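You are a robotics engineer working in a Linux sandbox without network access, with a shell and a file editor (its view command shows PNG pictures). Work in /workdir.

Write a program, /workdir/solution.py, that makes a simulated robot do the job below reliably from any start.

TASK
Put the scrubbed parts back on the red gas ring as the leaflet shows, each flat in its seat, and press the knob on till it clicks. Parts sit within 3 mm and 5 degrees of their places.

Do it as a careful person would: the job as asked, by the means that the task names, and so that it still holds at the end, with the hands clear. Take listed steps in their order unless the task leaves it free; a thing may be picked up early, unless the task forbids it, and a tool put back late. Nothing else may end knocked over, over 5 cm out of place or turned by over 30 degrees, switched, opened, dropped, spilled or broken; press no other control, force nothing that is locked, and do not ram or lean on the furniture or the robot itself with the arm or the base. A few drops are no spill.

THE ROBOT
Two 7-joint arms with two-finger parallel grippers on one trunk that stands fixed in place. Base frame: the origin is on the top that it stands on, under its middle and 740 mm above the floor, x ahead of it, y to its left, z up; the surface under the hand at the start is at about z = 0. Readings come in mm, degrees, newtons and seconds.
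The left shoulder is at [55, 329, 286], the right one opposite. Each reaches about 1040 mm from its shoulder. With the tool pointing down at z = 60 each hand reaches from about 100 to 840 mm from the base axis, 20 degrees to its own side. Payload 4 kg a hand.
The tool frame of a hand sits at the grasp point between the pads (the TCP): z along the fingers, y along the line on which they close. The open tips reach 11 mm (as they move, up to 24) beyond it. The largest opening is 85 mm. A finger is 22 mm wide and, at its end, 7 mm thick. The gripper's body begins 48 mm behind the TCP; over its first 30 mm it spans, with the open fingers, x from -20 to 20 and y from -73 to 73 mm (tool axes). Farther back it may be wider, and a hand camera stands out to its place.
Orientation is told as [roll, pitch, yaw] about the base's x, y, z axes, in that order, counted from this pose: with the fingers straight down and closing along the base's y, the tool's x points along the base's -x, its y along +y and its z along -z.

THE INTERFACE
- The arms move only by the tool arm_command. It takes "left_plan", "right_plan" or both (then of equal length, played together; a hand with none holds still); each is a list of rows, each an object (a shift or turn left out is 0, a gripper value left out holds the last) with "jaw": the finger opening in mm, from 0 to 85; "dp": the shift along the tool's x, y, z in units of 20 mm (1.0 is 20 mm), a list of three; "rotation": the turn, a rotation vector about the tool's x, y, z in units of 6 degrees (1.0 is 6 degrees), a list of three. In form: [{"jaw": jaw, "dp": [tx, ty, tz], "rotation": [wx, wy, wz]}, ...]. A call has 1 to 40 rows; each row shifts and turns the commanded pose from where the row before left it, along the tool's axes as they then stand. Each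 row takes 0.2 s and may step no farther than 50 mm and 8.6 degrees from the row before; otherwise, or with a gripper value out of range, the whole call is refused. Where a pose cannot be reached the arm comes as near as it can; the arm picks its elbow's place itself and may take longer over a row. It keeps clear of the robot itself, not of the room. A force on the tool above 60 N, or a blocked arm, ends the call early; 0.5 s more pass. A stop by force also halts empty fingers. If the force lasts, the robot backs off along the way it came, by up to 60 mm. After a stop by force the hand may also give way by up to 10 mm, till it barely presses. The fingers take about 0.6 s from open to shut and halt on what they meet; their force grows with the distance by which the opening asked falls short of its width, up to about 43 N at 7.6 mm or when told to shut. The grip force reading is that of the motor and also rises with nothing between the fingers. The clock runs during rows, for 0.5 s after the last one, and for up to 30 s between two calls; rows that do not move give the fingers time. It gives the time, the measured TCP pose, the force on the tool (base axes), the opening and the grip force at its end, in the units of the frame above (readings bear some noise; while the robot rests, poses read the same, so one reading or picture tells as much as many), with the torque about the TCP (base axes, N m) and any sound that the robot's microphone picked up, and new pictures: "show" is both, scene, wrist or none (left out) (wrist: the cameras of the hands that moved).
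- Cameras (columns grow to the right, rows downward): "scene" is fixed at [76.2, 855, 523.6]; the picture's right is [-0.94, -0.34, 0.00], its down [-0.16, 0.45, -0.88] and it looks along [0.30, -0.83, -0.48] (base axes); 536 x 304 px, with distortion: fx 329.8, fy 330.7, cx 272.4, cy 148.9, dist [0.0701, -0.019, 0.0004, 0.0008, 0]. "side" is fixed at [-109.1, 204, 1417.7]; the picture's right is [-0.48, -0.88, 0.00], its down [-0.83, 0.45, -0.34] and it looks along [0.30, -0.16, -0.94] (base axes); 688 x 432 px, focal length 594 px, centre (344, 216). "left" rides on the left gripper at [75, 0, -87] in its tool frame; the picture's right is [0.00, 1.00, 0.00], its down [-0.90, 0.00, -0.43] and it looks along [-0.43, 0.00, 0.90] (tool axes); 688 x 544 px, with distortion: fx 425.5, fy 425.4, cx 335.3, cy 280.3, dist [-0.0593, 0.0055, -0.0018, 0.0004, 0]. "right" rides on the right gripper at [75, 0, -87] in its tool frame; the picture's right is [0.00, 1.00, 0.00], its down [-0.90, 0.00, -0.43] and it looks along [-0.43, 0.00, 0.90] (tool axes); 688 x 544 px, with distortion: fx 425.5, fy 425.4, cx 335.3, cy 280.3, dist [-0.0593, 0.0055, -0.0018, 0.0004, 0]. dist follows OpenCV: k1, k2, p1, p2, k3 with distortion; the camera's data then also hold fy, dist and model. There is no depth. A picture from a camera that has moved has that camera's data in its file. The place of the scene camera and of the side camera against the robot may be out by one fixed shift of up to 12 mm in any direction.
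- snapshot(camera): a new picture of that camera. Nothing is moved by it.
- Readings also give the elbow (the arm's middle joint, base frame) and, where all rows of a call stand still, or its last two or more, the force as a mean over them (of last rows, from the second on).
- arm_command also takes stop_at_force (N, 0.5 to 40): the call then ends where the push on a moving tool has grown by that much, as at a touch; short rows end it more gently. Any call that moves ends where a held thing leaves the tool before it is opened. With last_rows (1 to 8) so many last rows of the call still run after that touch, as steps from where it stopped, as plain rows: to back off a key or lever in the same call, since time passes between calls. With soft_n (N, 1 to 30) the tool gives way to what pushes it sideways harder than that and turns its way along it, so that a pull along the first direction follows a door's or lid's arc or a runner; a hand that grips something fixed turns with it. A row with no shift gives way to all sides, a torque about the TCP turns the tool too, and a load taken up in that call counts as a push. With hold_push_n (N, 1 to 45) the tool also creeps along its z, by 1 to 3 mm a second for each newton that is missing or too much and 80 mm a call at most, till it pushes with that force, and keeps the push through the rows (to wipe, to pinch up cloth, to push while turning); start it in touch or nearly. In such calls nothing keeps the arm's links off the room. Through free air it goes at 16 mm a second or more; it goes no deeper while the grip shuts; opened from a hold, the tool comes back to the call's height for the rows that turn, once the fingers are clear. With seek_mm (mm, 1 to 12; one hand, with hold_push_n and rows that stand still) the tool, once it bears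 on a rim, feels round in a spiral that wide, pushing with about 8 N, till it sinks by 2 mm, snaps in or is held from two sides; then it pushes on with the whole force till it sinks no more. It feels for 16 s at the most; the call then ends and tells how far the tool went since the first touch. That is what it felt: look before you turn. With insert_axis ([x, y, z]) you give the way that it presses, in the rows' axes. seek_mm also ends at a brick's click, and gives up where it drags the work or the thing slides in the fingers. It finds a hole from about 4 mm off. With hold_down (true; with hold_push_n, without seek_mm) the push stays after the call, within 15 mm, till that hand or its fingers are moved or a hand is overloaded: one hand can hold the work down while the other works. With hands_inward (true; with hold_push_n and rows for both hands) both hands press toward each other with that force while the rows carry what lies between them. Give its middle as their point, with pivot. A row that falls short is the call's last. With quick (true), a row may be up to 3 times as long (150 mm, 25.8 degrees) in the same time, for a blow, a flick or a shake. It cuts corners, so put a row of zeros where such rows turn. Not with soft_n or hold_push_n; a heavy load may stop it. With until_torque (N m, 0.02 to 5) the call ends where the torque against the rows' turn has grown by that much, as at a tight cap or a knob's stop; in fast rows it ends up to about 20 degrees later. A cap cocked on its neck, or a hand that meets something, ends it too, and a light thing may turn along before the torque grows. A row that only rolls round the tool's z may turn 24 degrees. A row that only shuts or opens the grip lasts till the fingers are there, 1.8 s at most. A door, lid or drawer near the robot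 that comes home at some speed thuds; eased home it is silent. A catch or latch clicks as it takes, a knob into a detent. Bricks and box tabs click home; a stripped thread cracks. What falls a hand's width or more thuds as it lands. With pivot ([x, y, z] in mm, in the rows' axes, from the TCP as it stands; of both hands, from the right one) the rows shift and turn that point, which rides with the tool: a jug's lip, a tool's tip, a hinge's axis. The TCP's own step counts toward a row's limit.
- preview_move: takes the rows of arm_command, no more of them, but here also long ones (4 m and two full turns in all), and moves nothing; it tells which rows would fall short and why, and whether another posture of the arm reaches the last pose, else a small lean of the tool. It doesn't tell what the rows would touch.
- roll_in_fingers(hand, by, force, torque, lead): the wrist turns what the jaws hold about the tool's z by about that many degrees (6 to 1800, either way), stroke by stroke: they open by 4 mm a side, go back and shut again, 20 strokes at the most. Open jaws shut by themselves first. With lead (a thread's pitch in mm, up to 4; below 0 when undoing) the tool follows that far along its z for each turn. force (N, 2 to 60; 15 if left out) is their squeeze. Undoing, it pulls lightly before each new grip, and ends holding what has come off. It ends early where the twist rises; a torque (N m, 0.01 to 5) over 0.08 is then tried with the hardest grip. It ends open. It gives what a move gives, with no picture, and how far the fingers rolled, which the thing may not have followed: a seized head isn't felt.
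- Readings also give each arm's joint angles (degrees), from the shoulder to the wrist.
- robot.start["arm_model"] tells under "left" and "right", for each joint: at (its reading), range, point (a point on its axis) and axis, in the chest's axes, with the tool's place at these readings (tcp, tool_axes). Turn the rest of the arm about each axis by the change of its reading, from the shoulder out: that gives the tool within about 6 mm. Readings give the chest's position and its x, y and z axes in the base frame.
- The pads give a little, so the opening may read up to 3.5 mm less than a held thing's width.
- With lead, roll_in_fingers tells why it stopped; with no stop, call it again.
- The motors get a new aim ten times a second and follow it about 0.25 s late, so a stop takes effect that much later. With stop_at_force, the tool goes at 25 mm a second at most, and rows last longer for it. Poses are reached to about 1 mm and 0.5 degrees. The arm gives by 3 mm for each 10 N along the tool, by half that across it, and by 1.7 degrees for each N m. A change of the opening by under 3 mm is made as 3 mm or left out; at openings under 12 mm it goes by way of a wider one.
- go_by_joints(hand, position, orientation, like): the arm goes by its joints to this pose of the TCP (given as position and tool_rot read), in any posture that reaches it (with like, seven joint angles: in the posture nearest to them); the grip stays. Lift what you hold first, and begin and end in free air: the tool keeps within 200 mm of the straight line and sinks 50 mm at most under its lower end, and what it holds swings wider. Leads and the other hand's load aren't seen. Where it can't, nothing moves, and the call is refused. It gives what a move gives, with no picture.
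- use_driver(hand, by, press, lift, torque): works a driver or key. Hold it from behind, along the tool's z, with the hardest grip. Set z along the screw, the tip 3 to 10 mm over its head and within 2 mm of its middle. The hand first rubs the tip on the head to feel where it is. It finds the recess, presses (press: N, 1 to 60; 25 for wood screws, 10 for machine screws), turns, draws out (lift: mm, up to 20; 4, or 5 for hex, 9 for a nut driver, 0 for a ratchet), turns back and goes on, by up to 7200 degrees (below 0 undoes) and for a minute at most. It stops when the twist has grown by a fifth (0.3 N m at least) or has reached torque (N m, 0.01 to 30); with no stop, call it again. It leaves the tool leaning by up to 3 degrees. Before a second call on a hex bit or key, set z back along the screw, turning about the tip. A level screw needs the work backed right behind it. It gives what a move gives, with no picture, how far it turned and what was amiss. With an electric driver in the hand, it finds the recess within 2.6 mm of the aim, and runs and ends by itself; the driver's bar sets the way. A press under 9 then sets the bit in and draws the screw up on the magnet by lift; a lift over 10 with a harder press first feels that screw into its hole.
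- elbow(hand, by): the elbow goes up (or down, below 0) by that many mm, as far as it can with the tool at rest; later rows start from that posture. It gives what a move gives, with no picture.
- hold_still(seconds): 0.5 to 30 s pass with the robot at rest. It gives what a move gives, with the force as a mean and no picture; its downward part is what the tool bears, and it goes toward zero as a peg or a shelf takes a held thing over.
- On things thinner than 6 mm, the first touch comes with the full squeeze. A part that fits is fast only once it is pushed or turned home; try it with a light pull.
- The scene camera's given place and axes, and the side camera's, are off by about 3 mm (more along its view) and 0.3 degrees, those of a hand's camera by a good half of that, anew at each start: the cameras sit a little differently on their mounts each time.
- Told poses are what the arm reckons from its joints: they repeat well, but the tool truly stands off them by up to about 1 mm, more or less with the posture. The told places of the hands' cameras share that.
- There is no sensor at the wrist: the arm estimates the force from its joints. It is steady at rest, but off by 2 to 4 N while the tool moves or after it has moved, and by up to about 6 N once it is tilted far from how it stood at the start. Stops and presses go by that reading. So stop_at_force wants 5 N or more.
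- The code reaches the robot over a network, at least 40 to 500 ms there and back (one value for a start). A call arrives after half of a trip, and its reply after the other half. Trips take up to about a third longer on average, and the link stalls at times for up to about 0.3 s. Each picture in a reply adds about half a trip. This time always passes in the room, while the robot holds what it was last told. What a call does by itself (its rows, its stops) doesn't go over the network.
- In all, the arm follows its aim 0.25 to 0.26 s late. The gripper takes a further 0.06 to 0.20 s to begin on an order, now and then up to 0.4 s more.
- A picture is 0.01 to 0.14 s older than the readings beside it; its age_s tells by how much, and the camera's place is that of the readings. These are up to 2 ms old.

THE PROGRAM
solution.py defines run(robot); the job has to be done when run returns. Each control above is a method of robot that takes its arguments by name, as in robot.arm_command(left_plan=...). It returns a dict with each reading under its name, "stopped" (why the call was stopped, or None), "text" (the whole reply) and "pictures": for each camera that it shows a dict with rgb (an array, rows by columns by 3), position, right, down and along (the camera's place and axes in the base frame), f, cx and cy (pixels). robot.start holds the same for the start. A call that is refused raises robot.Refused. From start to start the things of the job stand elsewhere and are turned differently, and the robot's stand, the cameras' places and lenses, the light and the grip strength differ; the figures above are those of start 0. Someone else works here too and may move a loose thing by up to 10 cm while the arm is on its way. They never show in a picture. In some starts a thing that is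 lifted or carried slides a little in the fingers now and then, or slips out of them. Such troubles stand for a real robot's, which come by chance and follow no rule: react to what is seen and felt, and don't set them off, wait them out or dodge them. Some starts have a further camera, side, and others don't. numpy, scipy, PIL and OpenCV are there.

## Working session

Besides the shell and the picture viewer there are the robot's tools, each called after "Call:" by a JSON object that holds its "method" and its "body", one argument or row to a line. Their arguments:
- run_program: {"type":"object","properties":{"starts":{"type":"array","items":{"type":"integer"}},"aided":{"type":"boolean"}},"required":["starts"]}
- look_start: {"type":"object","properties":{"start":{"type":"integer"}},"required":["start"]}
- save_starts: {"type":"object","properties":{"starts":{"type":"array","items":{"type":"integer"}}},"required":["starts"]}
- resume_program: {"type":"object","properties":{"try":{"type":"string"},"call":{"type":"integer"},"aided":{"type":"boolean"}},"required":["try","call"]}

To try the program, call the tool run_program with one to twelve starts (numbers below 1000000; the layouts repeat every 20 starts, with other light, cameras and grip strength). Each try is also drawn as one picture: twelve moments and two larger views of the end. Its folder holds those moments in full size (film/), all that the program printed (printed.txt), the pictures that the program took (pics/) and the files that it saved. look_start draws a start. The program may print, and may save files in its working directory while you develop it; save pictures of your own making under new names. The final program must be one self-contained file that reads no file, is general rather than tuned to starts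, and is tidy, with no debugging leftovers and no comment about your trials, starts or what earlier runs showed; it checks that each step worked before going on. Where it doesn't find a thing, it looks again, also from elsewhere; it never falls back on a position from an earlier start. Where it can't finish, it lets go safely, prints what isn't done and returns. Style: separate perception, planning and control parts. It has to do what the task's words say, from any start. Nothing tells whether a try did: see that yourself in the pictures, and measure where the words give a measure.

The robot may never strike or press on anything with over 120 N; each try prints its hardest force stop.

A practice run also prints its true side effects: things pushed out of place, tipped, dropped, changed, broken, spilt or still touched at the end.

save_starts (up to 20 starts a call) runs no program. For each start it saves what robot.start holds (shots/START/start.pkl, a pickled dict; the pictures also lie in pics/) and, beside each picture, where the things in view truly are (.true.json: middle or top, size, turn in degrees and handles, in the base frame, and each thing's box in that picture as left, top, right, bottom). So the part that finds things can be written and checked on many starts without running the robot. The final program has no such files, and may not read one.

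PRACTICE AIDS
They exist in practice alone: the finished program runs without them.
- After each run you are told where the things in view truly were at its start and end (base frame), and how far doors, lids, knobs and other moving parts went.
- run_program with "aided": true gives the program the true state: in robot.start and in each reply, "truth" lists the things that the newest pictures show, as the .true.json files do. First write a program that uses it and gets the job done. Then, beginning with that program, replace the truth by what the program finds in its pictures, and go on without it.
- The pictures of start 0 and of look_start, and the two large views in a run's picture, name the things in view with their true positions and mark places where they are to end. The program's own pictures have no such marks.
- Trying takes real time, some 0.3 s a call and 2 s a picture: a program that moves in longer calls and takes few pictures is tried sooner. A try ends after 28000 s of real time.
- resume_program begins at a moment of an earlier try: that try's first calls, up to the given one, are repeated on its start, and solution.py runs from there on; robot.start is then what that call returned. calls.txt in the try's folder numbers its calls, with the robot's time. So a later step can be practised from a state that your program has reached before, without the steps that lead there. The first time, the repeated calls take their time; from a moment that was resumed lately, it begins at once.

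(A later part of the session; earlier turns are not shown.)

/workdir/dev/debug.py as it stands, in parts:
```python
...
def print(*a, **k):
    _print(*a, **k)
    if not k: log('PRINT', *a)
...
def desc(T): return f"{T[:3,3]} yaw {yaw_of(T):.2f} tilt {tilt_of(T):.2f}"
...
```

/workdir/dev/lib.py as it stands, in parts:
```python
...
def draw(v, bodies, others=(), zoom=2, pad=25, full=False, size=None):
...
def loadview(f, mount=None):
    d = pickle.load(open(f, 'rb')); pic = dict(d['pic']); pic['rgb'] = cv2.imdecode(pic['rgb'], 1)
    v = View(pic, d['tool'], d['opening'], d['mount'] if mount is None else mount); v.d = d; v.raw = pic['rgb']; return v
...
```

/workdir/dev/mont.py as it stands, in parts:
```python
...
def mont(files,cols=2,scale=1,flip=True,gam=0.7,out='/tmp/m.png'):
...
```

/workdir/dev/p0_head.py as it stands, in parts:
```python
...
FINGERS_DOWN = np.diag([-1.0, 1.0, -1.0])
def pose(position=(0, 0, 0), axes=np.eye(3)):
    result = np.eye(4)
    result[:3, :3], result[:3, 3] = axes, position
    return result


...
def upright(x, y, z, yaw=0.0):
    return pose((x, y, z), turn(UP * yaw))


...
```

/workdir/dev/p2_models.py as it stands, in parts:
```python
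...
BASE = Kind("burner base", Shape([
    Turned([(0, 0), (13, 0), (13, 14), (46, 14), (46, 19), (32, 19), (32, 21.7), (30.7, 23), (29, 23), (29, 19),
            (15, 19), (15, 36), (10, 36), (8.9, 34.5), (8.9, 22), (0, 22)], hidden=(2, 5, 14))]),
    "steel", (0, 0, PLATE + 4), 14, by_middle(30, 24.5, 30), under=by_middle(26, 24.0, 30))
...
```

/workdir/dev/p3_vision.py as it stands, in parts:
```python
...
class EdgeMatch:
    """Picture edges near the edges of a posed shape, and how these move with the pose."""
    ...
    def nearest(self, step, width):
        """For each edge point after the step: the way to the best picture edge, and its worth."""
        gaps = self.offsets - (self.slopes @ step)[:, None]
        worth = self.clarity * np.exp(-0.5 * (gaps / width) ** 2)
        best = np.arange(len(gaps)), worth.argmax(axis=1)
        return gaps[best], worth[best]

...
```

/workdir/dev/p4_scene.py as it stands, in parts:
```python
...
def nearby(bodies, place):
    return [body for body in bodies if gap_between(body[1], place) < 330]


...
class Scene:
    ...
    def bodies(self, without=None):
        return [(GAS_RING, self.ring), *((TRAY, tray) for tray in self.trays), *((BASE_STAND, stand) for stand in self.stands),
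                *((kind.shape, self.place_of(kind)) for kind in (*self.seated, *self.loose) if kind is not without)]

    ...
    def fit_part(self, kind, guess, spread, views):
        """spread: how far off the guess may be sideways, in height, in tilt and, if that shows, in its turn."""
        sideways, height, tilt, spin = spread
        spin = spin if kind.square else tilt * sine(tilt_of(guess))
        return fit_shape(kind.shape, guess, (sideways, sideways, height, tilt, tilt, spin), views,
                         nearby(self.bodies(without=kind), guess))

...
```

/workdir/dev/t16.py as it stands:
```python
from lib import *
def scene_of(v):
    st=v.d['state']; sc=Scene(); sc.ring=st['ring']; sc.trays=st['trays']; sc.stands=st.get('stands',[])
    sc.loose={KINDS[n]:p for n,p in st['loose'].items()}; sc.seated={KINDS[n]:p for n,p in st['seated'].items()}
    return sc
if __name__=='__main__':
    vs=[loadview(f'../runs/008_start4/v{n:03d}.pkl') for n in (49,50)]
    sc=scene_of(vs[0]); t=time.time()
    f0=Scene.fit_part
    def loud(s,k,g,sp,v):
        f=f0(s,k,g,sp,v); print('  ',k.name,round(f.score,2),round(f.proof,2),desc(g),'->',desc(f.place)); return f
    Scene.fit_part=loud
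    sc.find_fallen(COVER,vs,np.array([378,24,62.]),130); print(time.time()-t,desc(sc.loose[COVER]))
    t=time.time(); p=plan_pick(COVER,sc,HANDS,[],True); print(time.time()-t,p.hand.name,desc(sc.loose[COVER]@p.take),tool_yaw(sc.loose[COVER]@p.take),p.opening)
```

View /workdir/runs/011_start12/film.png

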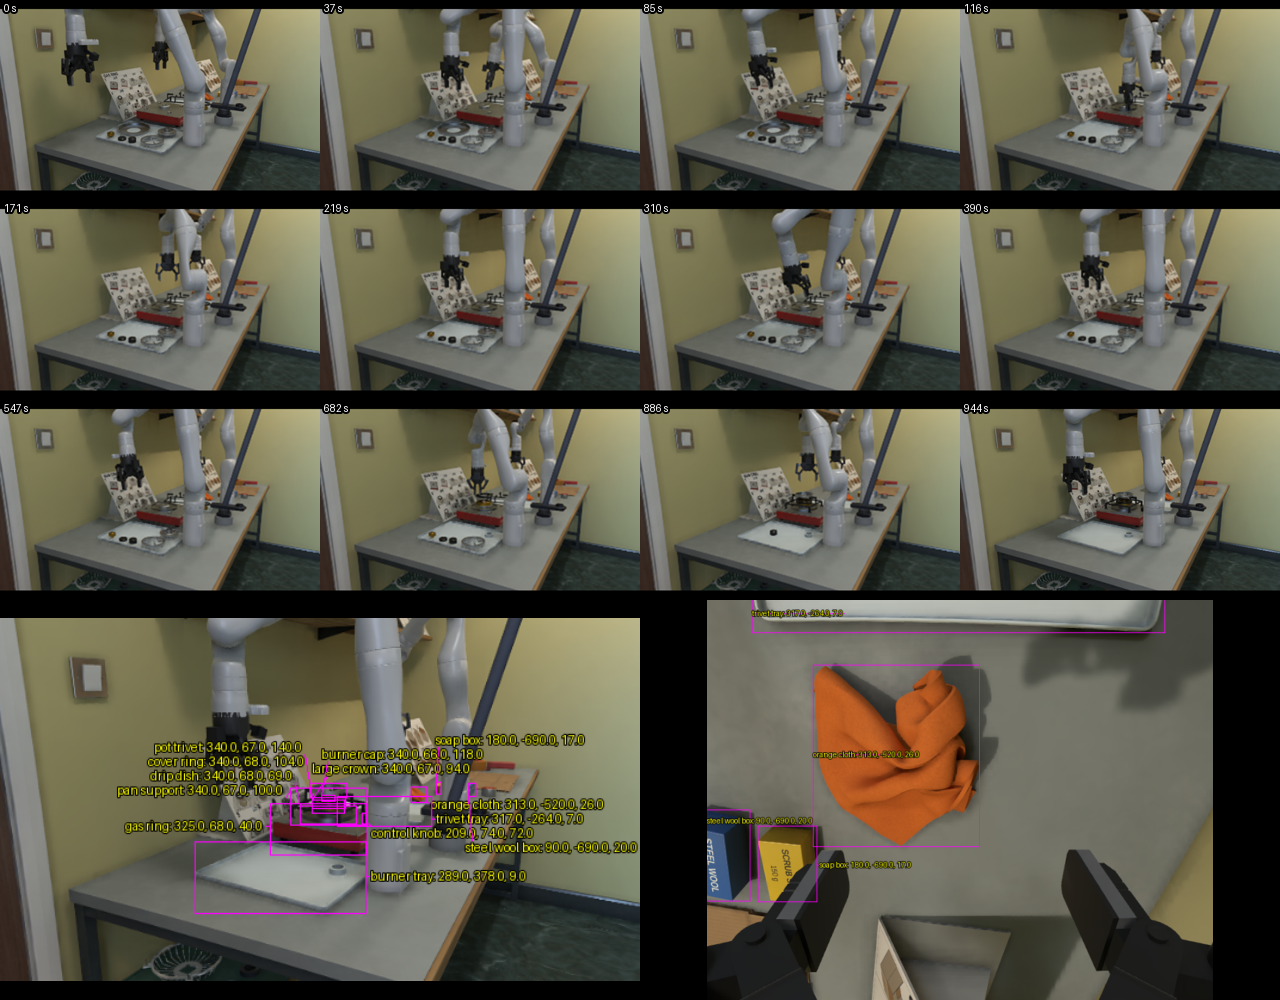

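```bash
cd /workdir/runs/011_start12; sed -n 114,175p log.txt | cut -c1-260; sed -n 430,470p log.txt | cut -c1-200; sed -n 803,900p log.txt | cut -c1-260
```

```text
== install burner base
PLAN burner base left part [199.59 313.83   3.44] yaw -0.51 tilt 0.13 tool yaw 24 slant 25 lean 25 open 41.0 True 0.1s
  [l t=125.9 [237.8, 331.0, 130.8] [0.5, 24.8, 25.0] err [-0.6, -0.2, 0.8, 0.4, -0.1, 0.3] F [0.5, 0.0, 0.3] jaw 41.2 J [-28, 21, -22, 129, 0, 54, 160]   ]
  [view 22 left t=125.9 cpu=17] TRUE burner base [199.0, 314.0, 22.0] tilt 0
    fit burner base 0.77 0.75 [199.04 313.93   3.71] yaw -0.51 tilt 0.15 [-0.55  0.1   0.27 -0.21  0.01  0.  ]
  [l t=127.6 [215.3, 321.2, 77.8] [-0.1, 25.2, 24.3] err [-0.1, -0.3, 0.2, -0.1, 0.0, -0.2] F [0.7, -0.4, 0.8] jaw 41.2 J [-26, 29, -21, 136, 3, 40, 158]   ]
  [view 23 left t=127.6 cpu=17] TRUE burner base [199.0, 314.0, 22.0] tilt 0
    fit burner base 0.67 0.66 [199.09 313.77   3.99] yaw -0.51 tilt 0.09 [ 0.04 -0.15  0.29  0.03 -0.13  0.  ]
  [l t=130.1 [205.8, 317.1, 54.5] [-0.1, 25.2, 24.3] err [0.5, 0.4, 0.0, -0.1, 0.2, -0.2] F [0.7, -0.2, -1.2] jaw 41.2 J [-26, 34, -23, 139, 7, 34, 153]   ]
  [l t=131.7 [205.6, 317.0, 54.4] [-0.1, 24.7, 24.3] err [-0.2, -0.1, -0.1, 0.2, -0.5, -0.0] F [0.9, -1.0, -1.7] jaw 30.1 J [-26, 34, -23, 139, 7, 33, 153]   ]
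  [l t=133.5 [208.5, 311.2, 160.3] [0.0, 24.7, 24.4] err [-137.3, 241.7, -0.2, 0.1, -0.3, 2.1] F [-0.5, 0.0, 0.9] jaw 0.0 J [-34, 14, -31, 132, -2, 59, 159] stopped in row 6 (left hand): the held thing left the tool; the commanded pose is now the measured one 
PRINT Setback: stopped in row 6 (left hand): the held thing left the tool; the commanded pose is now the measured one
== set_down
  [l t=134.7 [208.5, 311.1, 160.3] [-0.1, 24.8, 24.4] err [0.0, -0.1, 0.0, -0.1, 0.1, 0.0] F [-0.5, 0.0, 0.9] jaw 0.0 J [-34, 15, -31, 132, -2, 59, 159]   ]
== search burner base
  [l t=137.0 [231.6, 359.0, 222.5] [0.1, 20.0, 60.0] err [-0.1, -0.0, 0.4, 0.0, 0.1, -0.0] F [-0.3, 0.1, -0.8] jaw 84.9 J [-48, 2, -20, 126, -10, 70, 153]   ]
  [l t=137.8 [231.5, 358.9, 222.5] [0.1, 20.0, 59.9] err [-0.1, -0.1, 0.0, -0.0, 0.0, -0.1] F [-0.3, 0.2, -0.8] jaw 84.9 J [-48, 2, -20, 126, -10, 70, 153]   ]
  [view 24 left t=137.8 cpu=18] TRUE burner base [199.0, 315.0, 22.0] tilt 0
  [l t=141.2 [243.4, 267.6, 221.7] [-0.3, -10.2, 134.9] err [-0.2, 0.6, -0.5, 0.4, -0.1, -0.2] F [0.3, 0.1, -0.3] jaw 84.9 J [-72, -17, -78, 125, -11, 66, 46]   ]
  [l t=142.1 [243.3, 267.7, 221.6] [-0.2, -10.1, 134.8] err [-0.1, 0.1, -0.1, -0.1, -0.0, -0.1] F [0.3, 0.1, -0.2] jaw 84.9 J [-72, -17, -78, 125, -11, 66, 46]   ]
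  [view 25 left t=142.1 cpu=18] TRUE burner base [199.0, 315.0, 22.0] tilt 0
  [l t=144.3 [350.1, 380.5, 239.5] [-0.1, -10.2, 134.8] err [0.1, 0.5, -0.5, 0.0, 0.1, 0.0] F [-0.1, 0.0, 0.2] jaw 84.9 J [-127, -21, -104, 111, -11, 68, 72]   ]
  [l t=153.4 [259.0, 292.8, 222.7] [0.1, -9.9, 165.1] err [0.3, -0.4, 0.5, -0.1, -0.1, 0.1] F [0.6, 0.9, 0.2] jaw 84.9 J [-12, 0, -23, 124, 1, 65, 4]   ]
  [l t=154.3 [259.1, 292.9, 222.6] [0.1, -9.9, 165.0] err [0.1, 0.1, -0.1, -0.0, 0.0, -0.1] F [0.6, 0.9, 0.2] jaw 84.9 J [-12, 0, -23, 124, 1, 65, 4]   ]
  [view 26 left t=154.3 cpu=18] TRUE burner base [199.0, 315.0, 22.0] tilt 0
    fit pot trivet 0.78 0.76 [215.47 432.08   3.33] yaw -0.61 tilt 0.23 [-0.16  0.37  0.23  0.05 -0.16 -0.16]
    fit burner base 0.65 0.64 [199.49 314.54   3.73] yaw 0.00 tilt 0.20 [-0.91  0.3   3.73  0.19 -0.07  0.  ]
    fit burner base 0.65 0.64 [199.5  314.55   3.74] yaw 0.00 tilt 0.21 [0.   0.   0.01 0.01 0.   0.  ]
    fit burner base 0.72 0.69 [198.54 315.06  37.9 ] yaw 124.23 tilt 177.25 [-1.86  0.82 -6.1  -1.29 -2.43  0.  ]
    fit burner base 0.72 0.69 [198.53 315.06  37.86] yaw 125.07 tilt 177.25 [-0.01 -0.   -0.04  0.02 -0.01  0.  ]
  BOOK burner base [198.53 315.06  37.86] yaw 125.07 tilt 177.25
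== inspect
  [l t=161.9 [296.8, 67.6, 231.4] [0.2, -9.9, 0.1] err [0.9, -0.5, -0.3, 0.2, 0.1, 0.1] F [0.5, 1.1, 0.1] jaw 84.9 J [16, 12, -45, 113, 21, 55, 108]   ]
  [l t=162.8 [296.8, 67.9, 231.5] [0.2, -9.9, 0.2] err [0.0, 0.3, 0.1, 0.0, -0.0, 0.1] F [0.5, 1.2, 0.1] jaw 84.9 J [16, 12, -45, 114, 20, 55, 108]   ]
  [view 27 left t=162.8 cpu=20] TRUE burner base [199.0, 315.0, 22.0] tilt 0
  [l t=165.8 [340.9, 115.0, 222.5] [-0.1, 20.1, 59.6] err [-0.4, 0.3, 0.3, -0.1, -0.0, -0.4] F [0.8, 0.2, 0.6] jaw 84.9 J [-8, 17, -35, 111, -12, 57, 101]   ]
  [l t=166.6 [340.9, 114.8, 222.7] [-0.1, 20.1, 59.5] err [0.0, -0.2, 0.2, 0.0, -0.0, -0.1] F [0.9, 0.1, 0.6] jaw 84.9 J [-8, 17, -35, 111, -12, 57, 101]   ]
  [view 28 left t=166.6 cpu=20] TRUE burner base [199.0, 315.0, 22.0] tilt 0
  [l t=169.7 [323.5, 51.6, 231.1] [-0.2, -10.2, 120.3] err [-0.2, -0.4, -0.6, 0.3, -0.1, 0.3] F [0.4, 0.3, -0.2] jaw 84.9 J [44, 22, -6, 95, 4, 73, 8]   ]
  [l t=170.6 [323.4, 51.7, 231.1] [-0.2, -10.2, 120.2] err [-0.1, 0.1, 0.0, -0.0, 0.0, -0.1] F [0.5, 0.4, -0.3] jaw 84.9 J [44, 22, -6, 95, 4, 73, 8]   ]
  [view 29 left t=170.6 cpu=20] TRUE burner base [199.0, 315.0, 22.0] tilt 0
    ring 0.69 [ 0.13  0.04 -0.25 -0.08 -0.1   0.  ]
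    misfit drip dish [1.01 0.   0.  ] [0.95 0.34 0.  ]
    fit drip dish 0.6 0.59 [340.24  67.4   61.78] yaw -2.74 tilt 0.29 [-0.09  0.22 -0.22 -0.28 -0.06  0.  ]
    ring 0.69 [ 0.13  0.04 -0.25 -0.08 -0.1   0.  ]
    misfit drip dish [0.93 0.33 0.  ] [0.83 0.43 0.03]
== install burner base
PLAN burner base NONE True
== put_aside burner base
PLAN burner base left part [198.53 315.06  37.86] yaw -0.51 tilt 177.25 tool yaw 36 slant 29 lean 150 open 37.0 False 0.0s
  [l t=175.5 [236.7, 346.7, 129.3] [-2.9, 29.0, 34.3] err [-0.2, -0.7, -0.7, -0.2, 0.2, 0.1] F [-0.9, 1.0, 0.7] jaw 37.2 J [-54, 30, -43, 128, 7, 56, 150]   ]
  [view 30 left t=175.5 cpu=20] TRUE burner base [199.0, 315.0, 22.0] tilt 0
    fit burner base 0.7 0.66 [198.59 315.98  36.49] yaw -57.17 tilt 175.32 [ 0.06  0.93 -1.37 -2.6  -0.19  0.  ]
  [l t=177.1 [214.6, 330.7, 74.0] [-5.3, 29.9, 32.9] err [0.3, -0.3, -0.4, 0.1, -0.0, -0.1] F [-1.1, 0.1, -0.1] jaw 37.2 J [-50, 38, -39, 135, 12, 42, 148]   ]
  [view 31 left t=177.1 cpu=20] TRUE burner base [199.0, 315.0, 22.0] tilt 0
    fit burner base 0.58 0.54 [198.69 316.27  36.84] yaw -82.00 tilt 175.02 [ 0.1   0.29  0.35 -0.76  0.78 -0.  ]
  [l t=179.6 [204.5, 322.4, 51.1] [-5.8, 30.9, 32.7] err [0.1, 0.6, 0.4, -0.0, -0.2, -0.0] F [-0.2, 0.6, 1.8] jaw 37.2 J [-48, 42, -36, 137, 14, 36, 146]   ]
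  [l t=181.1 [204.7, 322.4, 51.4] [-5.7, 30.9, 32.7] err [0.2, 0.0, 0.3, 0.1, 0.0, -0.1] F [-0.9, 0.0, 2.6] jaw 30.4 J [-48, 42, -36, 137, 14, 36, 146]   ]
  [l t=182.6 [204.5, 322.2, 50.3] [-5.7, 30.9, 32.7] err [-0.2, -0.2, -1.1, 0.0, 0.0, 0.0] F [0.3, 1.5, 0.9] jaw 37.2 J [-48, 42, -36, 137, 14, 36, 146]   ]
  [l t=184.2 [221.0, 337.0, 88.3] [-5.7, 31.1, 32.7] err [0.4, -0.3, 1.0, -0.1, 0.0, -0.1] F [-0.5, 1.5, -0.7] jaw 37.2 J [-53, 37, -41, 132, 10, 47, 149]   ]
PRINT Setback: the fingers got no hold of the burner base
== search burner base
== search burner base
  [l t=493.2 [208.9, 382.9, 222.2] [0.2, 19.9, 75.1] err [0.7, 0.6, 0.1, 0.1, 0.2, 0.0] F [0.0, 0.6, 0.0] jaw 85.2 J [-67, -1, -25, 129, -12, 70, 153]   ]
  [l t=494.1 [209.0, 382.7, 222.3] [0.3, 19.8, 75.1] err [0.1, -0.2, 0.1, 0.1, 0.1, -0.0] F [-0.1, 0.6, 0.0] jaw 85.2 J [-67, -1, -25, 129, -12, 70, 153]   ]
  [view 72 left t=494.1 cpu=37] TRUE burner base [182.0, 326.0, 22.0] tilt 0
  [l t=496.2 [349.9, 379.3, 239.8] [0.3, 19.8, 75.1] err [-0.1, -0.7, -0.2, 0.0, 0.0, 0.0] F [-0.6, 1.6, -0.3] jaw 85.2 J [-54, 15, -35, 109, -8, 70, 128]   ]
  [l t=501.9 [242.9, 297.0, 222.1] [-0.3, -9.7, 150.0] err [-0.5, 0.5, -0.1, 0.1, -0.4, -0.1] F [1.6, 0.4, -0.1] jaw 85.2 J [-9, -3, -22, 127, 2, 65, 16]   ]
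  [l t=502.8 [243.0, 297.0, 222.1] [-0.3, -9.7, 149.9] err [0.1, 0.0, 0.0, -0.0, -0.0, -0.1] F [1.6, 0.5, 0.0] jaw 85.2 J [-9, -3, -22, 127, 2, 65, 16]   ]
  [view 73 left t=502.8 cpu=37] TRUE burner base [182.0, 326.0, 22.0] tilt 0
  [l t=504.8 [350.0, 380.1, 239.7] [-0.2, -9.7, 149.9] err [0.0, 0.1, -0.3, -0.1, 0.0, 0.0] F [-0.6, 0.9, -0.5] jaw 85.2 J [-16, 9, -14, 111, 8, 68, 29]   ]
  [l t=513.7 [249.3, 310.5, 222.0] [-0.1, -9.8, 165.0] err [0.0, -0.0, -0.2, 0.0, -0.2, -0.0] F [1.4, 0.6, 0.3] jaw 85.2 J [-12, -2, -19, 126, 1, 65, 8]   ]
  [l t=514.6 [249.4, 310.5, 221.9] [-0.1, -9.8, 164.9] err [0.1, 0.0, -0.1, -0.0, 0.0, -0.1] F [1.5, 0.5, 0.3] jaw 85.2 J [-12, -2, -19, 126, 1, 65, 8]   ]
  [view 74 left t=514.6 cpu=37] TRUE burner base [182.0, 326.0, 22.0] tilt 0
    fit pot trivet 0.78 0.76 [205.37 442.05   3.19] yaw -2.94 tilt 0.25 [-7.39  1.18  0.05  0.02 -0.05 -1.26]
    fit burner base 0.63 0.62 [182.63 326.46   3.36] yaw -0.00 tilt 0.23 [-0.35 -1.14  3.36  0.13 -0.2  -0.  ]
    fit burner base 0.63 0.62 [182.63 326.46   3.39] yaw 0.00 tilt 0.23 [ 0.   -0.    0.03 -0.03 -0.01  0.  ]
    fit burner base 0.32 0.32 [198.98 320.94  22.22] yaw -0.04 tilt 11.49 [0.47 0.23 0.86 0.47 0.09 0.  ]
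    fit burner base 0.65 0.62 [181.64 326.71  37.64] yaw 141.77 tilt 177.37 [-1.34 -0.89 -2.36 -0.86 -2.49  0.  ]
    fit burner base 0.65 0.62 [181.63 326.71  37.62] yaw 142.76 tilt 177.36 [-0.01 -0.01 -0.02  0.02 -0.01  0.  ]
    fit burner base 0.65 0.62 [181.64 326.76  37.67] yaw -103.46 tilt 177.34 [ -5.34  -0.84  -4.66   5.   -12.87  -0.  ]
    fit burner base 0.66 0.62 [181.63 326.72  37.63] yaw -98.02 tilt 177.35 [-0.01 -0.04 -0.05  0.12 -0.03  0.  ]
    fit burner base 0.63 0.62 [182.66 326.48   3.39] yaw 0.01 tilt 0.27 [-4.32 -1.12  0.69 -5.87 10.16  0.01]
    fit burner base 0.63 0.62 [182.63 326.45   3.38] yaw 0.01 tilt 0.23 [-0.03 -0.02 -0.01 -0.03  0.03  0.  ]
    fit burner base 0.6 0.59 [182.33 326.13   3.94] yaw -0.15 tilt 0.71 [  3.35  -5.47  -6.8  -20.66 -14.11   0.01]
    fit burner base 0.63 0.62 [182.63 326.45   3.39] yaw -0.15 tilt 0.23 [ 0.31  0.32 -0.55  0.53 -0.77 -0.  ]
    fit burner base 0.63 0.62 [182.71 326.46   3.45] yaw -0.03 tilt 0.27 [-12.27  -1.14  -3.3   -7.62  23.52  -0.03]
    fit burner base 0.63 0.62 [182.64 326.46   3.38] yaw -0.03 tilt 0.24 [-0.07  0.   -0.07  0.02  0.05  0.  ]
    fit burner base 0.51 0.49 [185.95 327.74  37.58] yaw 10.81 tilt 169.68 [ -5.03   0.14  -5.32   3.62 -14.31   0.08]
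    fit burner base 0.63 0.6 [182.58 326.35  36.59] yaw 37.73 tilt 179.98 [-3.37 -1.39 -0.99  4.07 -9.46 -0.02]
    fit burner base 0.42 0.39 [202.65 317.17  36.53] yaw 21.50 tilt 141.04 [ 3.67  1.57 -6.76 -5.76  3.7   2.05]
    fit burner base 0.42 0.39 [202.5  317.46  36.24] yaw 23.29 tilt 141.32 [-0.15  0.3  -0.29 -0.63 -0.08  0.18]
    fit burner base 0.33 0.31 [187.85 320.81  51.12] yaw 2.56 tilt 140.16 [ 0.38 -0.01  1.17  0.51  0.84  0.27]
    fit burner base 0.42 0.4 [203.91 323.59  35.53] yaw -58.57 tilt 140.75 [-0.8  -3.01 -0.89  5.59 -0.52 -1.91]
    fit burner base 0.34 0.31 [195.47 342.23  34.99] yaw -30.38 tilt 141.36 [ 1.07 -0.46 -2.28  1.23  1.51 -0.6 ]
    fit burner base 0.42 0.41 [177.64 326.86  15.39] yaw 0.28 tilt 21.76 [  6.66  -0.74  -1.9    3.89 -16.6   -1.05]
    fit burner base 0.46 0.45 [179.5  326.54  10.42] yaw 0.22 tilt 13.76 [ 1.86 -0.33 -4.97 -1.77 -7.81 -0.01]
    fit burner base 0.39 0.38 [183.31 330.14  18.16] yaw -0.77 tilt 15.84 [ 0.22 -4.03  1.18 -9.71 -0.11  0.23]
    fit burner base 0.35 0.32 [204.72 337.07  45.06] yaw 11.33 tilt 135.88 [ 0.32 -0.86 -0.39  1.55  1.02 -0.88]
    fit burner base 0.32 0.3 [188.11 320.68  51.91] yaw -3.46 tilt 140.10 [ 0.29 -0.39  0.78 -2.09 -1.9  -0.73]
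    fit burner base 0.4 0.39 [173.45 331.13  12.91] yaw 0.63 tilt 51.02 [-0.33  0.01 -1.03 -0.92 -0.43  0.48]
    fit burner base 0.3 0.3 [182.16 333.94  32.76] yaw 0.65 tilt 46.78 [ 0.05 -0.3   0.34 -1.73 -0.05  0.56]
  BOOK burner base [182.63 326.45   3.38] yaw 0.01 tilt 0.23
PLAN control knob left part [298.53 465.17   3.39] yaw -0.51 tilt 0.22 tool yaw 64 slant 0 lean 0 open 47.0 True 0.5s
  [l t=814.7 [298.5, 465.6, 129.9] [-0.2, 0.0, 64.3] err [0.4, 0.2, -0.1, -0.0, 0.0, -0.2] F [1.1, 1.5, 1.3] jaw 47.1 J [-48, 14, -20, 132, 8, 35, 137]   ]
  [view 133 left t=814.7 cpu=82] TRUE control knob [298.0, 465.0, 14.0] tilt 0
    fit control knob 0.76 0.69 [298.19 465.06   3.35] yaw -0.50 tilt 0.29 [-0.33 -0.11 -0.03 -0.1  -0.02 -0.  ]
  [l t=816.3 [297.7, 465.3, 57.8] [-0.3, 0.0, 64.4] err [-0.3, 0.1, -0.5, 0.1, -0.0, -0.1] F [-0.5, 1.0, 0.6] jaw 47.1 J [-40, 26, -13, 137, 18, 18, 128]   ]
  [view 134 left t=816.3 cpu=82] TRUE control knob [298.0, 465.0, 14.0] tilt 0
    fit control knob 0.8 0.71 [298.4 465.2   3.4] yaw -0.50 tilt 0.38 [ 0.2   0.14  0.05 -0.18  0.1  -0.  ]
  [l t=818.7 [298.3, 465.3, 31.4] [-0.2, 0.1, 64.3] err [-0.0, -0.1, -0.9, 0.2, -0.0, -0.2] F [1.1, -0.2, 1.5] jaw 47.1 J [-37, 31, -8, 138, 20, 12, 125]   ]
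  [l t=820.4 [298.4, 465.4, 31.6] [-0.3, 0.0, 64.8] err [0.1, 0.1, 0.2, 0.0, -0.1, 0.5] F [1.0, -0.5, 0.7] jaw 36.0 J [-37, 31, -8, 138, 20, 12, 125]   ]
  [l t=826.7 [207.8, 74.0, 135.7] [-0.3, 0.3, 32.1] err [-1.7, 1.0, 1.8, -0.4, 0.1, -0.2] F [2.0, 1.5, -0.2] jaw 36.0 J [16, 24, -55, 127, 29, 42, 57]   ]
  [view 135 left t=826.7 cpu=83] TRUE control knob [207.0, 73.0, 118.0] tilt 0
    held control knob 0.74 [207.31  73.43 107.91] yaw -32.90 tilt 0.72 [-0.44 -0.36  1.14 -0.17  0.32  0.  ]
    ring 0.8 [-0.65  0.44  0.54 -0.16 -0.14  0.11]
== lower control knob
  [l t=828.6 [209.4, 74.2, 105.9] [-0.2, -0.3, 32.2] err [0.5, 0.4, -0.1, -0.0, 0.1, -0.2] F [0.8, 0.1, 2.2] jaw 36.0 J [22, 27, -49, 129, 35, 37, 51]   ]
  [view 136 left t=828.6 cpu=83] TRUE control knob [209.0, 74.0, 88.0] tilt 0
    held control knob 0.77 [209.08  74.1   78.17] yaw -32.80 tilt 0.34 [-0.05  0.27  0.07 -0.02  0.31 -0.  ]
    ring 0.79 [ 0.31  0.86 -0.26  0.12 -0.08  0.08]
  [l t=830.8 [209.9, 73.2, 100.5] [0.2, -0.9, 32.7] err [0.0, -0.3, 12.7, 0.3, 0.1, 0.3] F [-0.5, 1.4, 3.1] jaw 36.0 J [24, 28, -48, 129, 36, 37, 49] stopped in row 6 (left hand): the force on the tool changed by as much as was asked; the commanded pose now li
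  [l t=831.7 [209.9, 73.2, 100.5] [0.2, -0.9, 32.7] err [0.0, 0.0, 0.0, 0.0, 0.0, 0.0] F [-0.6, 1.5, 2.9] jaw 36.0 J [24, 28, -48, 129, 36, 37, 49]   ]
  [view 137 left t=831.7 cpu=83] TRUE control knob [210.0, 73.0, 83.0] tilt 1
    held control knob 0.71 [209.89  73.21  72.96] yaw -32.29 tilt 0.41 [ 0.17 -0.21  0.19 -0.06 -0.12 -0.  ]
    ring 0.82 [ 0.2   0.66 -0.26  0.13 -0.    0.08]
    misfit control knob [ 0.22 11.31  0.  ] [ 0.19 -0.11 11.22]
  [l t=833.4 [210.1, 73.6, 105.3] [-0.2, -0.9, 32.2] err [0.3, 0.2, 0.0, -0.1, -0.4, -0.2] F [2.0, 0.8, 1.4] jaw 36.0 J [23, 27, -49, 129, 36, 38, 50]   ]
  [view 138 left t=833.4 cpu=83] TRUE control knob [210.0, 73.0, 88.0] tilt 1
    held control knob 0.72 [209.86  73.26  77.91] yaw -32.80 tilt 0.28 [-0.33 -0.18  0.15  0.01  0.08  0.  ]
    ring 0.8 [0.23 0.43 0.03 0.07 0.1  0.1 ]
  [l t=835.4 [209.8, 73.2, 100.6] [0.3, -0.4, 32.2] err [-0.5, -0.3, 12.4, 0.1, 0.3, -0.2] F [0.7, -0.4, 0.5] jaw 36.0 J [24, 28, -48, 129, 36, 37, 50] stopped in row 5 (left hand): the force on the tool changed by as much as was asked; the commanded pose now 
  [l t=836.2 [209.8, 73.2, 100.7] [0.3, -0.4, 32.2] err [0.0, 0.0, 0.1, 0.0, 0.0, 0.0] F [0.4, -0.3, 0.8] jaw 36.0 J [24, 28, -48, 129, 36, 37, 50]   ]
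  [view 139 left t=836.2 cpu=83] TRUE control knob [210.0, 73.0, 83.0] tilt 1
    held control knob 0.73 [209.64  73.03  72.81] yaw -32.79 tilt 0.41 [ 0.41  0.09 -0.5   0.04 -0.09 -0.  ]
    ring 0.82 [ 0.14  0.66 -0.32  0.11 -0.01  0.08]
    misfit control knob [ 0.31 11.26  0.  ] [ 0.02 -0.31 11.15]
  [l t=838.0 [210.1, 73.5, 105.3] [-0.1, -0.4, 32.7] err [0.5, -0.1, -0.3, -0.2, 0.1, 0.3] F [0.9, 1.7, 1.3] jaw 36.0 J [23, 27, -49, 129, 35, 38, 50]   ]
  [view 140 left t=838.0 cpu=83] TRUE control knob [210.0, 73.0, 88.0] tilt 0
    held control knob 0.74 [209.48  73.41  77.64] yaw -32.30 tilt 0.27 [-0.57  0.24  0.22 -0.04  0.14 -0.  ]
    ring 0.82 [ 0.14  0.78 -0.14  0.16 -0.12  0.06]
  [l t=839.9 [209.8, 73.5, 100.6] [-0.2, -0.9, 32.2] err [-0.2, 0.1, 12.8, -0.1, -0.1, -0.2] F [0.1, 1.8, 1.2] jaw 36.0 J [24, 28, -48, 130, 36, 37, 49] stopped in row 5 (left hand): the force on the tool changed by as much as was asked; the commanded pose now
  [l t=840.8 [209.9, 73.4, 100.7] [-0.2, -0.9, 32.2] err [0.1, -0.1, 0.1, 0.0, 0.0, 0.0] F [0.2, 1.9, 1.3] jaw 36.0 J [24, 28, -48, 130, 36, 37, 49]   ]
  [view 141 left t=840.8 cpu=84] TRUE control knob [210.0, 73.0, 83.0] tilt 1
    held control knob 0.71 [209.55  73.35  73.08] yaw -32.80 tilt 0.26 [ 0.05 -0.05  0.05  0.01 -0.02 -0.  ]
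    ring 0.81 [-0.08  0.85 -0.21  0.14  0.    0.08]
    misfit control knob [ 0.2  11.35  0.  ] [ 0.14 -0.14 11.27]
  [l t=842.5 [209.5, 74.0, 105.8] [0.2, -0.9, 32.7] err [-0.4, 0.5, 0.4, 0.3, -0.0, 0.3] F [-0.9, 2.1, 1.0] jaw 36.0 J [24, 27, -48, 129, 35, 38, 50]   ]
  [view 142 left t=842.5 cpu=84] TRUE control knob [209.0, 74.0, 88.0] tilt 1
    held control knob 0.76 [209.2   73.76  78.24] yaw -32.29 tilt 0.44 [ 0.15 -0.35  0.06  0.02 -0.09 -0.  ]
    ring 0.8 [-0.07  0.45 -0.06  0.06  0.05  0.08]
  [l t=844.3 [209.8, 73.1, 100.8] [-0.3, -0.9, 32.2] err [-0.1, -0.5, 12.7, -0.1, -0.4, -0.2] F [0.3, 2.0, 1.2] jaw 36.0 J [24, 28, -48, 130, 36, 37, 49] stopped in row 5 (left hand): the force on the tool changed by as much as was asked; the commanded pose no
  [l t=845.2 [209.9, 73.0, 100.9] [-0.3, -0.9, 32.2] err [0.1, -0.1, 0.1, 0.0, 0.0, 0.0] F [0.3, 2.0, 1.2] jaw 36.0 J [24, 28, -48, 130, 36, 37, 49]   ]
  [view 143 left t=845.2 cpu=84] TRUE control knob [210.0, 73.0, 83.0] tilt 1
    held control knob 0.72 [209.93  72.73  73.34] yaw -32.80 tilt 0.28 [ 0.21  0.17  0.   -0.01  0.12  0.  ]
    ring 0.8 [ 0.21  0.46 -0.12  0.12  0.    0.06]
    misfit control knob [ 0.5  11.54  0.  ] [ 0.24 -0.44 11.44]
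  [l t=847.0 [210.0, 73.9, 105.1] [0.2, -0.4, 32.2] err [0.2, 0.5, -0.4, 0.0, 0.4, -0.2] F [1.2, 1.2, 1.2] jaw 36.0 J [23, 27, -49, 129, 35, 38, 51]   ]
  [view 144 left t=847.0 cpu=84] TRUE control knob [210.0, 74.0, 88.0] tilt 1
    held control knob 0.75 [209.85  73.68  77.53] yaw -32.79 tilt 0.33 [ 0.15 -0.03 -0.02 -0.02 -0.11  0.  ]
    ring 0.8 [ 0.14  0.59 -0.37  0.06  0.03  0.05]
  [l t=849.1 [209.6, 73.4, 99.9] [-0.1, -0.4, 32.5] err [-0.1, -0.3, 12.1, -0.2, 0.1, 0.2] F [0.5, 1.4, 1.3] jaw 36.0 J [24, 28, -48, 130, 36, 37, 49] stopped in row 5 (left hand): the force on the tool changed by as much as was asked; the commanded pose now l
  [l t=850.0 [209.6, 73.4, 99.8] [-0.1, -0.4, 32.5] err [0.0, 0.0, -0.1, 0.0, 0.0, 0.0] F [0.5, 1.4, 1.2] jaw 36.0 J [24, 28, -48, 130, 36, 37, 49]   ]
  [view 145 left t=850.0 cpu=84] TRUE control knob [209.0, 73.0, 83.0] tilt 0
    held control knob 0.74 [209.43  73.15  72.3 ] yaw -32.50 tilt 0.23 [-0.1   0.09  0.07 -0.04  0.01  0.  ]
    ring 0.81 [ 0.31  0.64 -0.29  0.12 -0.01  0.09]
    misfit control knob [ 0.4 10.7  0. ] [-0.37 -0.16 10.59]
PRINT Setback: the control knob won't go into its seat
== set_down
  [l t=851.3 [209.6, 73.4, 99.9] [-0.1, -0.4, 32.5] err [0.0, 0.0, 0.1, 0.0, 0.0, 0.0] F [0.5, 1.4, 1.1] jaw 36.0 J [24, 28, -48, 130, 36, 37, 49]   ]
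  [l t=857.1 [385.4, -171.9, 71.2] [0.0, -0.8, 64.9] err [0.2, 0.6, 0.3, 0.2, -0.0, -0.1] F [1.5, -0.1, 1.5] jaw 35.6 J [41, 58, -36, 68, 34, 65, 37]   ]
  [view 146 left t=857.1 cpu=85] TRUE control knob [385.0, -172.0, 54.0] tilt 1
    held control knob 0.76 [ 385.45 -171.84   43.56] yaw -0.09 tilt 0.44 [ 0.02  0.17 -0.14  0.24 -0.09 -0.  ]
  [l t=865.3 [348.7, 382.6, 70.1] [0.1, -0.4, 109.9] err [-1.3, -0.0, -0.9, -0.0, 0.2, -0.1] F [1.0, 1.4, 1.4] jaw 35.3 J [-25, 26, -19, 132, 21, 24, 58]   ]
  [view 147 left t=865.3 cpu=85] TRUE control knob [349.0, 382.0, 53.0] tilt 0
    held control knob 0.83 [348.9  382.23  42.64] yaw 44.91 tilt 0.37 [ 0.19 -0.25  0.18  0.33  0.03 -0.  ]
  [l t=868.5 [348.9, 382.6, 31.4] [0.1, -0.4, 109.9] err [0.2, 0.0, 31.4, 0.0, 0.0, 0.0] F [1.1, 0.9, 2.9] jaw 35.3 J [-20, 32, -12, 134, 26, 16, 54] stopped in row 12 (left hand): the force on the tool changed by as much as was asked; the commanded pose now l
== release control knob
  [l t=870.0 [349.1, 382.6, 31.3] [0.1, -0.4, 110.0] err [0.2, 0.0, -0.1, -0.0, -0.0, 0.1] F [1.3, 1.1, 2.1] jaw 40.0 J [-20, 32, -12, 134, 26, 16, 54]   ]
  [l t=871.7 [349.2, 382.8, 53.3] [0.0, -0.4, 110.0] err [0.1, 0.2, 0.0, 0.0, -0.1, -0.0] F [-0.1, 1.1, 0.8] jaw 40.0 J [-23, 29, -16, 133, 24, 21, 56]   ]
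  [l t=873.3 [349.1, 382.6, 83.4] [-0.1, -0.4, 110.0] err [0.0, 0.0, 0.1, 0.1, -0.2, -0.0] F [0.3, -0.5, 0.9] jaw 85.2 J [-27, 24, -21, 132, 20, 27, 60]   ]
  [view 148 left t=873.3 cpu=85] TRUE control knob [349.0, 382.0, 14.0] tilt 0
    fit control knob 0.82 0.73 [349.11 382.15   3.41] yaw 44.91 tilt 0.57 [ 0.01 -0.08 -0.53 -0.37 -0.76  0.  ]
== inspect
  [l t=878.0 [296.4, 67.7, 232.7] [-0.2, -9.9, 0.0] err [0.5, -0.4, 1.0, -0.2, 0.1, -0.0] F [1.1, 1.5, 1.4] jaw 85.2 J [4, 15, -62, 113, 27, 57, 102]   ]
  [l t=878.9 [296.5, 68.0, 232.5] [-0.3, -9.9, 0.1] err [0.1, 0.3, -0.2, -0.1, -0.0, 0.1] F [1.2, 1.4, 1.4] jaw 85.2 J [4, 15, -62, 113, 27, 57, 102]   ]
  [view 149 left t=878.9 cpu=85] TRUE control knob [349.0, 382.0, 14.0] tilt 0
  [l t=881.9 [341.7, 115.8, 222.9] [-0.2, 19.6, 60.1] err [0.4, 1.1, 0.7, 0.3, -0.4, 0.2] F [-0.4, 1.6, 0.1] jaw 85.2 J [-21, 22, -54, 110, -3, 56, 91]   ]
  [l t=882.8 [341.8, 115.8, 222.8] [0.1, 20.1, 60.2] err [0.1, 0.0, -0.1, -0.3, 0.5, -0.0] F [-1.0, 1.1, -0.1] jaw 85.2 J [-21, 22, -54, 110, -3, 56, 91]   ]
  [view 150 left t=882.8 cpu=85] TRUE control knob [349.0, 382.0, 14.0] tilt 0
  [l t=885.8 [323.1, 51.4, 231.0] [-0.1, -10.1, 120.0] err [-0.6, -0.6, -0.7, 0.1, -0.0, -0.0] F [1.0, 0.4, -0.1] jaw 85.2 J [27, 25, -31, 94, 14, 75, -1]   ]
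  [l t=886.7 [323.1, 51.5, 231.2] [-0.1, -10.0, 119.9] err [0.0, 0.1, 0.2, -0.1, -0.0, -0.1] F [1.0, 0.5, 0.1] jaw 85.2 J [27, 25, -31, 94, 14, 75, -1]   ]
  [view 151 left t=886.7 cpu=85] TRUE control knob [349.0, 382.0, 14.0] tilt 0
    ring 0.75 [ 0.06  0.13 -0.18  0.06 -0.23  0.03]
    misfit pot trivet [0.93 0.   0.24] [0.92 0.17 0.  ]
    fit pot trivet 0.71 0.69 [340.16  66.91 131.76] yaw -2.69 tilt 0.10 [-0.13 -0.1  -0.24 -0.1  -0.01 -0.23]
    ring 0.75 [ 0.06  0.13 -0.18  0.05 -0.23  0.03]
    misfit pot trivet [1.26 0.31 0.02] [ 1.26  0.08 -0.06]
    misfit pan support [0.75 0.   0.01] [0.74 0.15 0.  ]
    misfit burner cap [1.26 0.   0.  ] [ 0.97 -0.81  0.  ]
    fit burner cap 0.55 0.49 [340.54  66.12 112.22] yaw -2.31 tilt 1.02 [ 0.25  0.08 -0.78 -0.89 -0.5   0.  ]
```

```bash
cd /workdir/runs; for d in 010_start* 011_start*; do echo "$d: $(grep -E 'misfit control knob|held control knob' $d/log.txt | awk '/held/{y=$0; sub(/.*yaw /,"",y); sub(/ .*/,"",y)} /misfit/{s=$0; sub(/.*knob \[/,"",s); sub(/\].*/,"",s); printf "(y%s %s) ", y, s}' | cut -c1-300)"; done; tail -42 011_start12/log.txt | cut -c1-240
```

```text
010_start10: (y0.50 0.92 0.52 0.  ) (y0.50 0.14 0.35 0.  ) (y0.50 0.14 0.   0.  ) (y0.50 0.22 0.11 0.  ) 
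010_start11: 
010_start12: 
010_start13: (y0.30  1.04 11.63  0.  ) (y0.30  1.1  10.82  0.  ) (y0.30 0.79 1.21 0.  ) (y0.30 0.39 0.08 0.  ) (y0.30 0.39 0.   0.  ) (y0.30 0.3  0.26 0.  ) 
010_start14: (y-31.80 0.82 1.65 0.  ) (y-31.80 0.29 0.51 0.  ) (y-31.80 0.29 0.   0.  ) (y-31.80 0.15 0.38 0.  ) 
010_start16: 
010_start17: (y-30.10 0.81 1.17 0.  ) (y-30.10 0.67 0.95 0.  ) (y-30.10 0.67 0.   0.  ) (y-30.10 0.22 0.24 0.  ) 
010_start18: (y0.50 0.6  2.02 0.  ) (y0.50 0.18 0.38 0.  ) (y0.50 0.18 0.   0.  ) (y0.50 0.1  0.43 0.  ) 
010_start19: (y0.30 0.68 1.27 0.  ) (y0.30 0.53 0.36 0.  ) (y0.30 0.53 0.   0.  ) (y0.30 0.01 0.28 0.  ) 
010_start9: (y-0.00  1.1  11.53  0.  ) (y0.00 0.31 1.78 0.  ) (y0.00 0.14 0.38 0.  ) (y0.00 0.14 0.   0.  ) (y0.00 0.05 0.2  0.  ) 
011_start11: (y2.90 0.21 0.72 0.  ) (y2.90 0.93 0.91 0.  ) (y2.90 0.93 0.   0.  ) (y2.90 0.32 0.27 0.  ) (y2.90 0.32 0.   0.  ) (y2.90 0.21 0.36 0.  ) 
011_start12: (y-32.29  0.22 11.31  0.  ) (y-32.79  0.31 11.26  0.  ) (y-32.80  0.2  11.35  0.  ) (y-32.80  0.5  11.54  0.  ) (y-32.50  0.4 10.7  0. ) (y87.30 0.54 1.84 0.  ) (y87.30 0.07 0.21 0.  ) (y87.30 0.07 0.   0.  ) (y87.30 0.2  0.46 0.  ) 
011_start14: (y-31.80 0.51 1.42 0.  ) (y-31.80 0.32 0.51 0.  ) (y-31.80 0.32 0.   0.  ) (y-31.80 0.19 0.6  0.  ) 
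011_start15: (y0.70 0.56 1.34 0.  ) (y0.70 0.43 0.11 0.  ) (y0.70 0.43 0.   0.  ) (y0.70 0.13 0.17 0.  ) 
011_start16: (y-31.70 0.39 1.73 0.  ) (y-31.70 0.65 0.29 0.  ) (y-31.70 0.65 0.   0.  ) (y-31.70 0.26 0.37 0.  ) 
011_start17: (y-29.60  0.25 11.54  0.  ) (y-30.10  0.31 11.39  0.  ) (y-29.60 0.43 1.58 0.  ) (y-29.60 0.69 0.88 0.  ) (y-29.60 0.69 0.   0.  ) (y-29.60 0.17 0.24 0.  ) 
  [view 157 left t=916.6 cpu=88] TRUE control knob [209.0, 74.0, 72.0] tilt 0
    fit control knob 0.87 0.78 [209.01  73.29  61.39] yaw 87.40 tilt 0.27 [-0.    0.49  1.26 -0.59  0.56 -0.  ]
    ring 0.84 [-0.49  0.27 -0.71  0.13 -0.   -0.1 ]
    misfit control knob [0.07 0.21 0.  ] [-0.02 -0.07  0.1 ]
== inspect
  [l t=921.7 [296.6, 67.6, 232.2] [0.0, -9.8, 0.0] err [0.7, -0.5, 0.5, 0.0, 0.2, 0.0] F [0.8, 0.2, 1.1] jaw 85.2 J [-5, 35, -90, 113, 47, 73, 78]   ]
  [l t=922.6 [296.7, 67.9, 232.0] [0.0, -9.9, 0.1] err [0.1, 0.3, -0.2, 0.0, -0.1, 0.1] F [0.7, 0.3, 1.2] jaw 85.2 J [-5, 35, -90, 113, 47, 73, 78]   ]
  [view 158 left t=922.6 cpu=88] TRUE control knob [209.0, 74.0, 72.0] tilt 0
  [l t=925.5 [349.7, 380.4, 239.9] [0.0, -9.9, 0.1] err [-0.3, 0.4, -0.1, 0.0, 0.0, 0.0] F [1.9, 0.8, 1.1] jaw 85.2 J [-68, 59, -123, 123, 56, 92, 114]   ]
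  [l t=933.9 [342.0, 114.4, 222.2] [0.1, 20.0, 60.1] err [0.7, -0.3, -0.0, 0.0, 0.1, 0.1] F [0.5, 2.0, 0.0] jaw 85.2 J [0, 16, -25, 111, -16, 58, 104]   ]
  [l t=934.8 [341.9, 114.6, 222.1] [0.0, 20.0, 60.2] err [-0.1, 0.2, -0.1, -0.0, -0.1, 0.1] F [0.6, 2.0, -0.1] jaw 85.2 J [0, 16, -25, 111, -16, 58, 104]   ]
  [view 159 left t=934.8 cpu=88] TRUE control knob [209.0, 74.0, 72.0] tilt 0
  [l t=937.8 [323.3, 51.8, 231.2] [-0.3, -10.0, 119.9] err [-0.4, -0.2, -0.5, 0.1, -0.3, -0.2] F [0.1, 1.0, 1.9] jaw 85.2 J [51, 21, 4, 95, 1, 73, 12]   ]
  [l t=938.7 [323.3, 51.8, 231.3] [-0.2, -9.9, 119.8] err [0.0, 0.0, 0.1, -0.1, 0.0, -0.1] F [0.1, 1.1, 1.9] jaw 85.2 J [51, 21, 4, 95, 1, 73, 12]   ]
  [view 160 left t=938.7 cpu=88] TRUE control knob [209.0, 74.0, 72.0] tilt 0
    ring 0.72 [ 0.17  0.13 -0.26 -0.04 -0.15  0.05]
    misfit control knob [0.07 0.   0.  ] [-0.02 -0.07  0.  ]
    fit control knob 0.85 0.73 [209.33  73.11  61.03] yaw 87.49 tilt 0.23 [-0.16  0.18 -0.97 -0.2   0.11  0.  ]
    ring 0.72 [ 0.17  0.13 -0.26 -0.04 -0.15  0.05]
    misfit control knob [0.2  0.46 0.  ] [-0.19  0.04 -0.37]
    misfit pot trivet [1.26 0.   0.02] [1.26 0.08 0.  ]
    fit pot trivet 0.7 0.68 [340.3   66.93 131.88] yaw -2.70 tilt 0.15 [-0.33  0.02 -0.12 -0.15 -0.04  0.02]
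    ring 0.72 [ 0.17  0.13 -0.26 -0.03 -0.15  0.05]
    misfit pot trivet [1.12 0.28 0.05] [ 1.11 -0.11  0.13]
    misfit pan support [0.75 0.   0.01] [0.74 0.15 0.  ]
    misfit burner cap [1.75 0.   0.  ] [ 1.6  -0.72  0.  ]
    fit burner cap 0.5 0.45 [340.73  66.09 112.45] yaw -2.34 tilt 1.62 [-0.2  -0.01 -0.55 -1.32 -0.94 -0.  ]
    ring 0.72 [ 0.17  0.13 -0.26 -0.03 -0.15  0.05]
    misfit burner cap [1.78 0.81 0.  ] [ 1.53 -0.92 -0.3 ]
    misfit small crown [0.49 0.   0.  ] [ 0.45 -0.2   0.  ]
    misfit cover ring [1.3 0.  0. ] [1.05 0.77 0.  ]
    fit cover ring 0.51 0.47 [340.21  67.76  98.22] yaw -3.01 tilt 0.81 [-0.25  0.16 -0.78  0.73  0.33 -0.  ]
    ring 0.72 [ 0.17  0.13 -0.26 -0.03 -0.15  0.05]
    misfit cover ring [1.15 1.3  0.  ] [ 0.89  0.73 -0.52]
    misfit large crown [0.65 0.   0.  ] [0.65 0.03 0.  ]
    misfit burner base [0.41 0.   0.  ] [-0.39 -0.14  0.  ]
    misfit drip dish [1.02 0.   0.  ] [0.95 0.4  0.  ]
    fit drip dish 0.63 0.59 [340.28  67.27  61.55] yaw -2.71 tilt 0.27 [-0.05  0.03 -0.45 -0.26 -0.06 -0.  ]
    ring 0.72 [ 0.17  0.13 -0.26 -0.03 -0.15  0.05]
    misfit drip dish [0.93 0.55 0.  ] [ 0.89  0.26 -0.19]
PRINT All parts are seated and the knob has clicked on.
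  [l t=944.2 [348.7, 500.5, 240.9] [0.0, -0.1, 80.1] err [-1.3, 0.5, 0.9, 0.1, -0.0, 0.1] F [0.5, 1.1, 0.0] jaw 85.2 J [-16, 8, 17, 111, -2, 61, 134]   ]
```

```bash
cd /workdir/dev; cat > t21.py <<'EOF'
from t16 import *
def totals(kind, place, views, others):
    m=EdgeMatch([(kind.shape,place)],place[:3,3],views,others,4)
    w=m.nearest(np.zeros(6),.9)[1]
    return (w*m.weights).sum(), m.weights.sum()
ims=[]
for ns,up,dn in (((24,25,26),upright(199.5,314.55,3.74),pose((198.53,315.06,37.86),FINGERS_DOWN)),((72,73,74),upright(182.63,326.45,3.38),pose((181.6,326.7,37.6),FINGERS_DOWN)),((30,),upright(199.5,314.55,3.74),pose((198.53,315.06,37.86),FINGERS_DOWN)),((31,),upright(199.5,314.55,3.74),pose((198.53,315.06,37.86),FINGERS_DOWN))):
    vs=[loadview(f'../runs/011_start12/v{n:03d}.pkl') for n in ns]; sc=scene_of(vs[0]); sc.loose.pop(BASE,None)
    for g in (up,dn):
        f=sc.fit_part(BASE,g,(1.5,1.5,4,4),vs); o=nearby(sc.bodies(BASE),g)
        b,n=totals(BASE,f.place,vs,o)
        print(ns,round(f.score,2),round(f.proof,2),desc(f.place),round(b),round(n),round(b-.35*n))
        if ns[0] in (24,31): ims+= [draw(v,[(BASE.shape,f.place)],o,size=450) for v in vs[:2]]
mont(ims,4,1,flip=False,gam=1)
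EOF
python3 t21.py
```

```text
(24, 25, 26) 0.66 0.65 [199.49 314.54   3.75] yaw 0.00 tilt 0.19 669 1020 312
(24, 25, 26) 0.68 0.65 [198.53 315.07  37.85] yaw -56.01 tilt 177.25 274 402 133
(72, 73, 74) 0.62 0.61 [182.69 326.42   3.46] yaw 0.00 tilt 0.17 636 1022 278
(72, 73, 74) 0.65 0.62 [181.62 326.8   37.69] yaw -46.30 tilt 177.26 262 403 121
(30,) 0.7 0.68 [199.68 314.29   3.86] yaw -0.00 tilt 0.27 229 329 114
(30,) 0.69 0.65 [199.49 314.46  36.68] yaw -52.45 tilt 179.46 78 113 39
(31,) 0.69 0.67 [199.5  314.19   4.26] yaw 0.00 tilt 0.10 182 263 90
(31,) 0.6 0.56 [199.11 316.42  36.91] yaw -158.54 tilt 175.05 61 101 25
```

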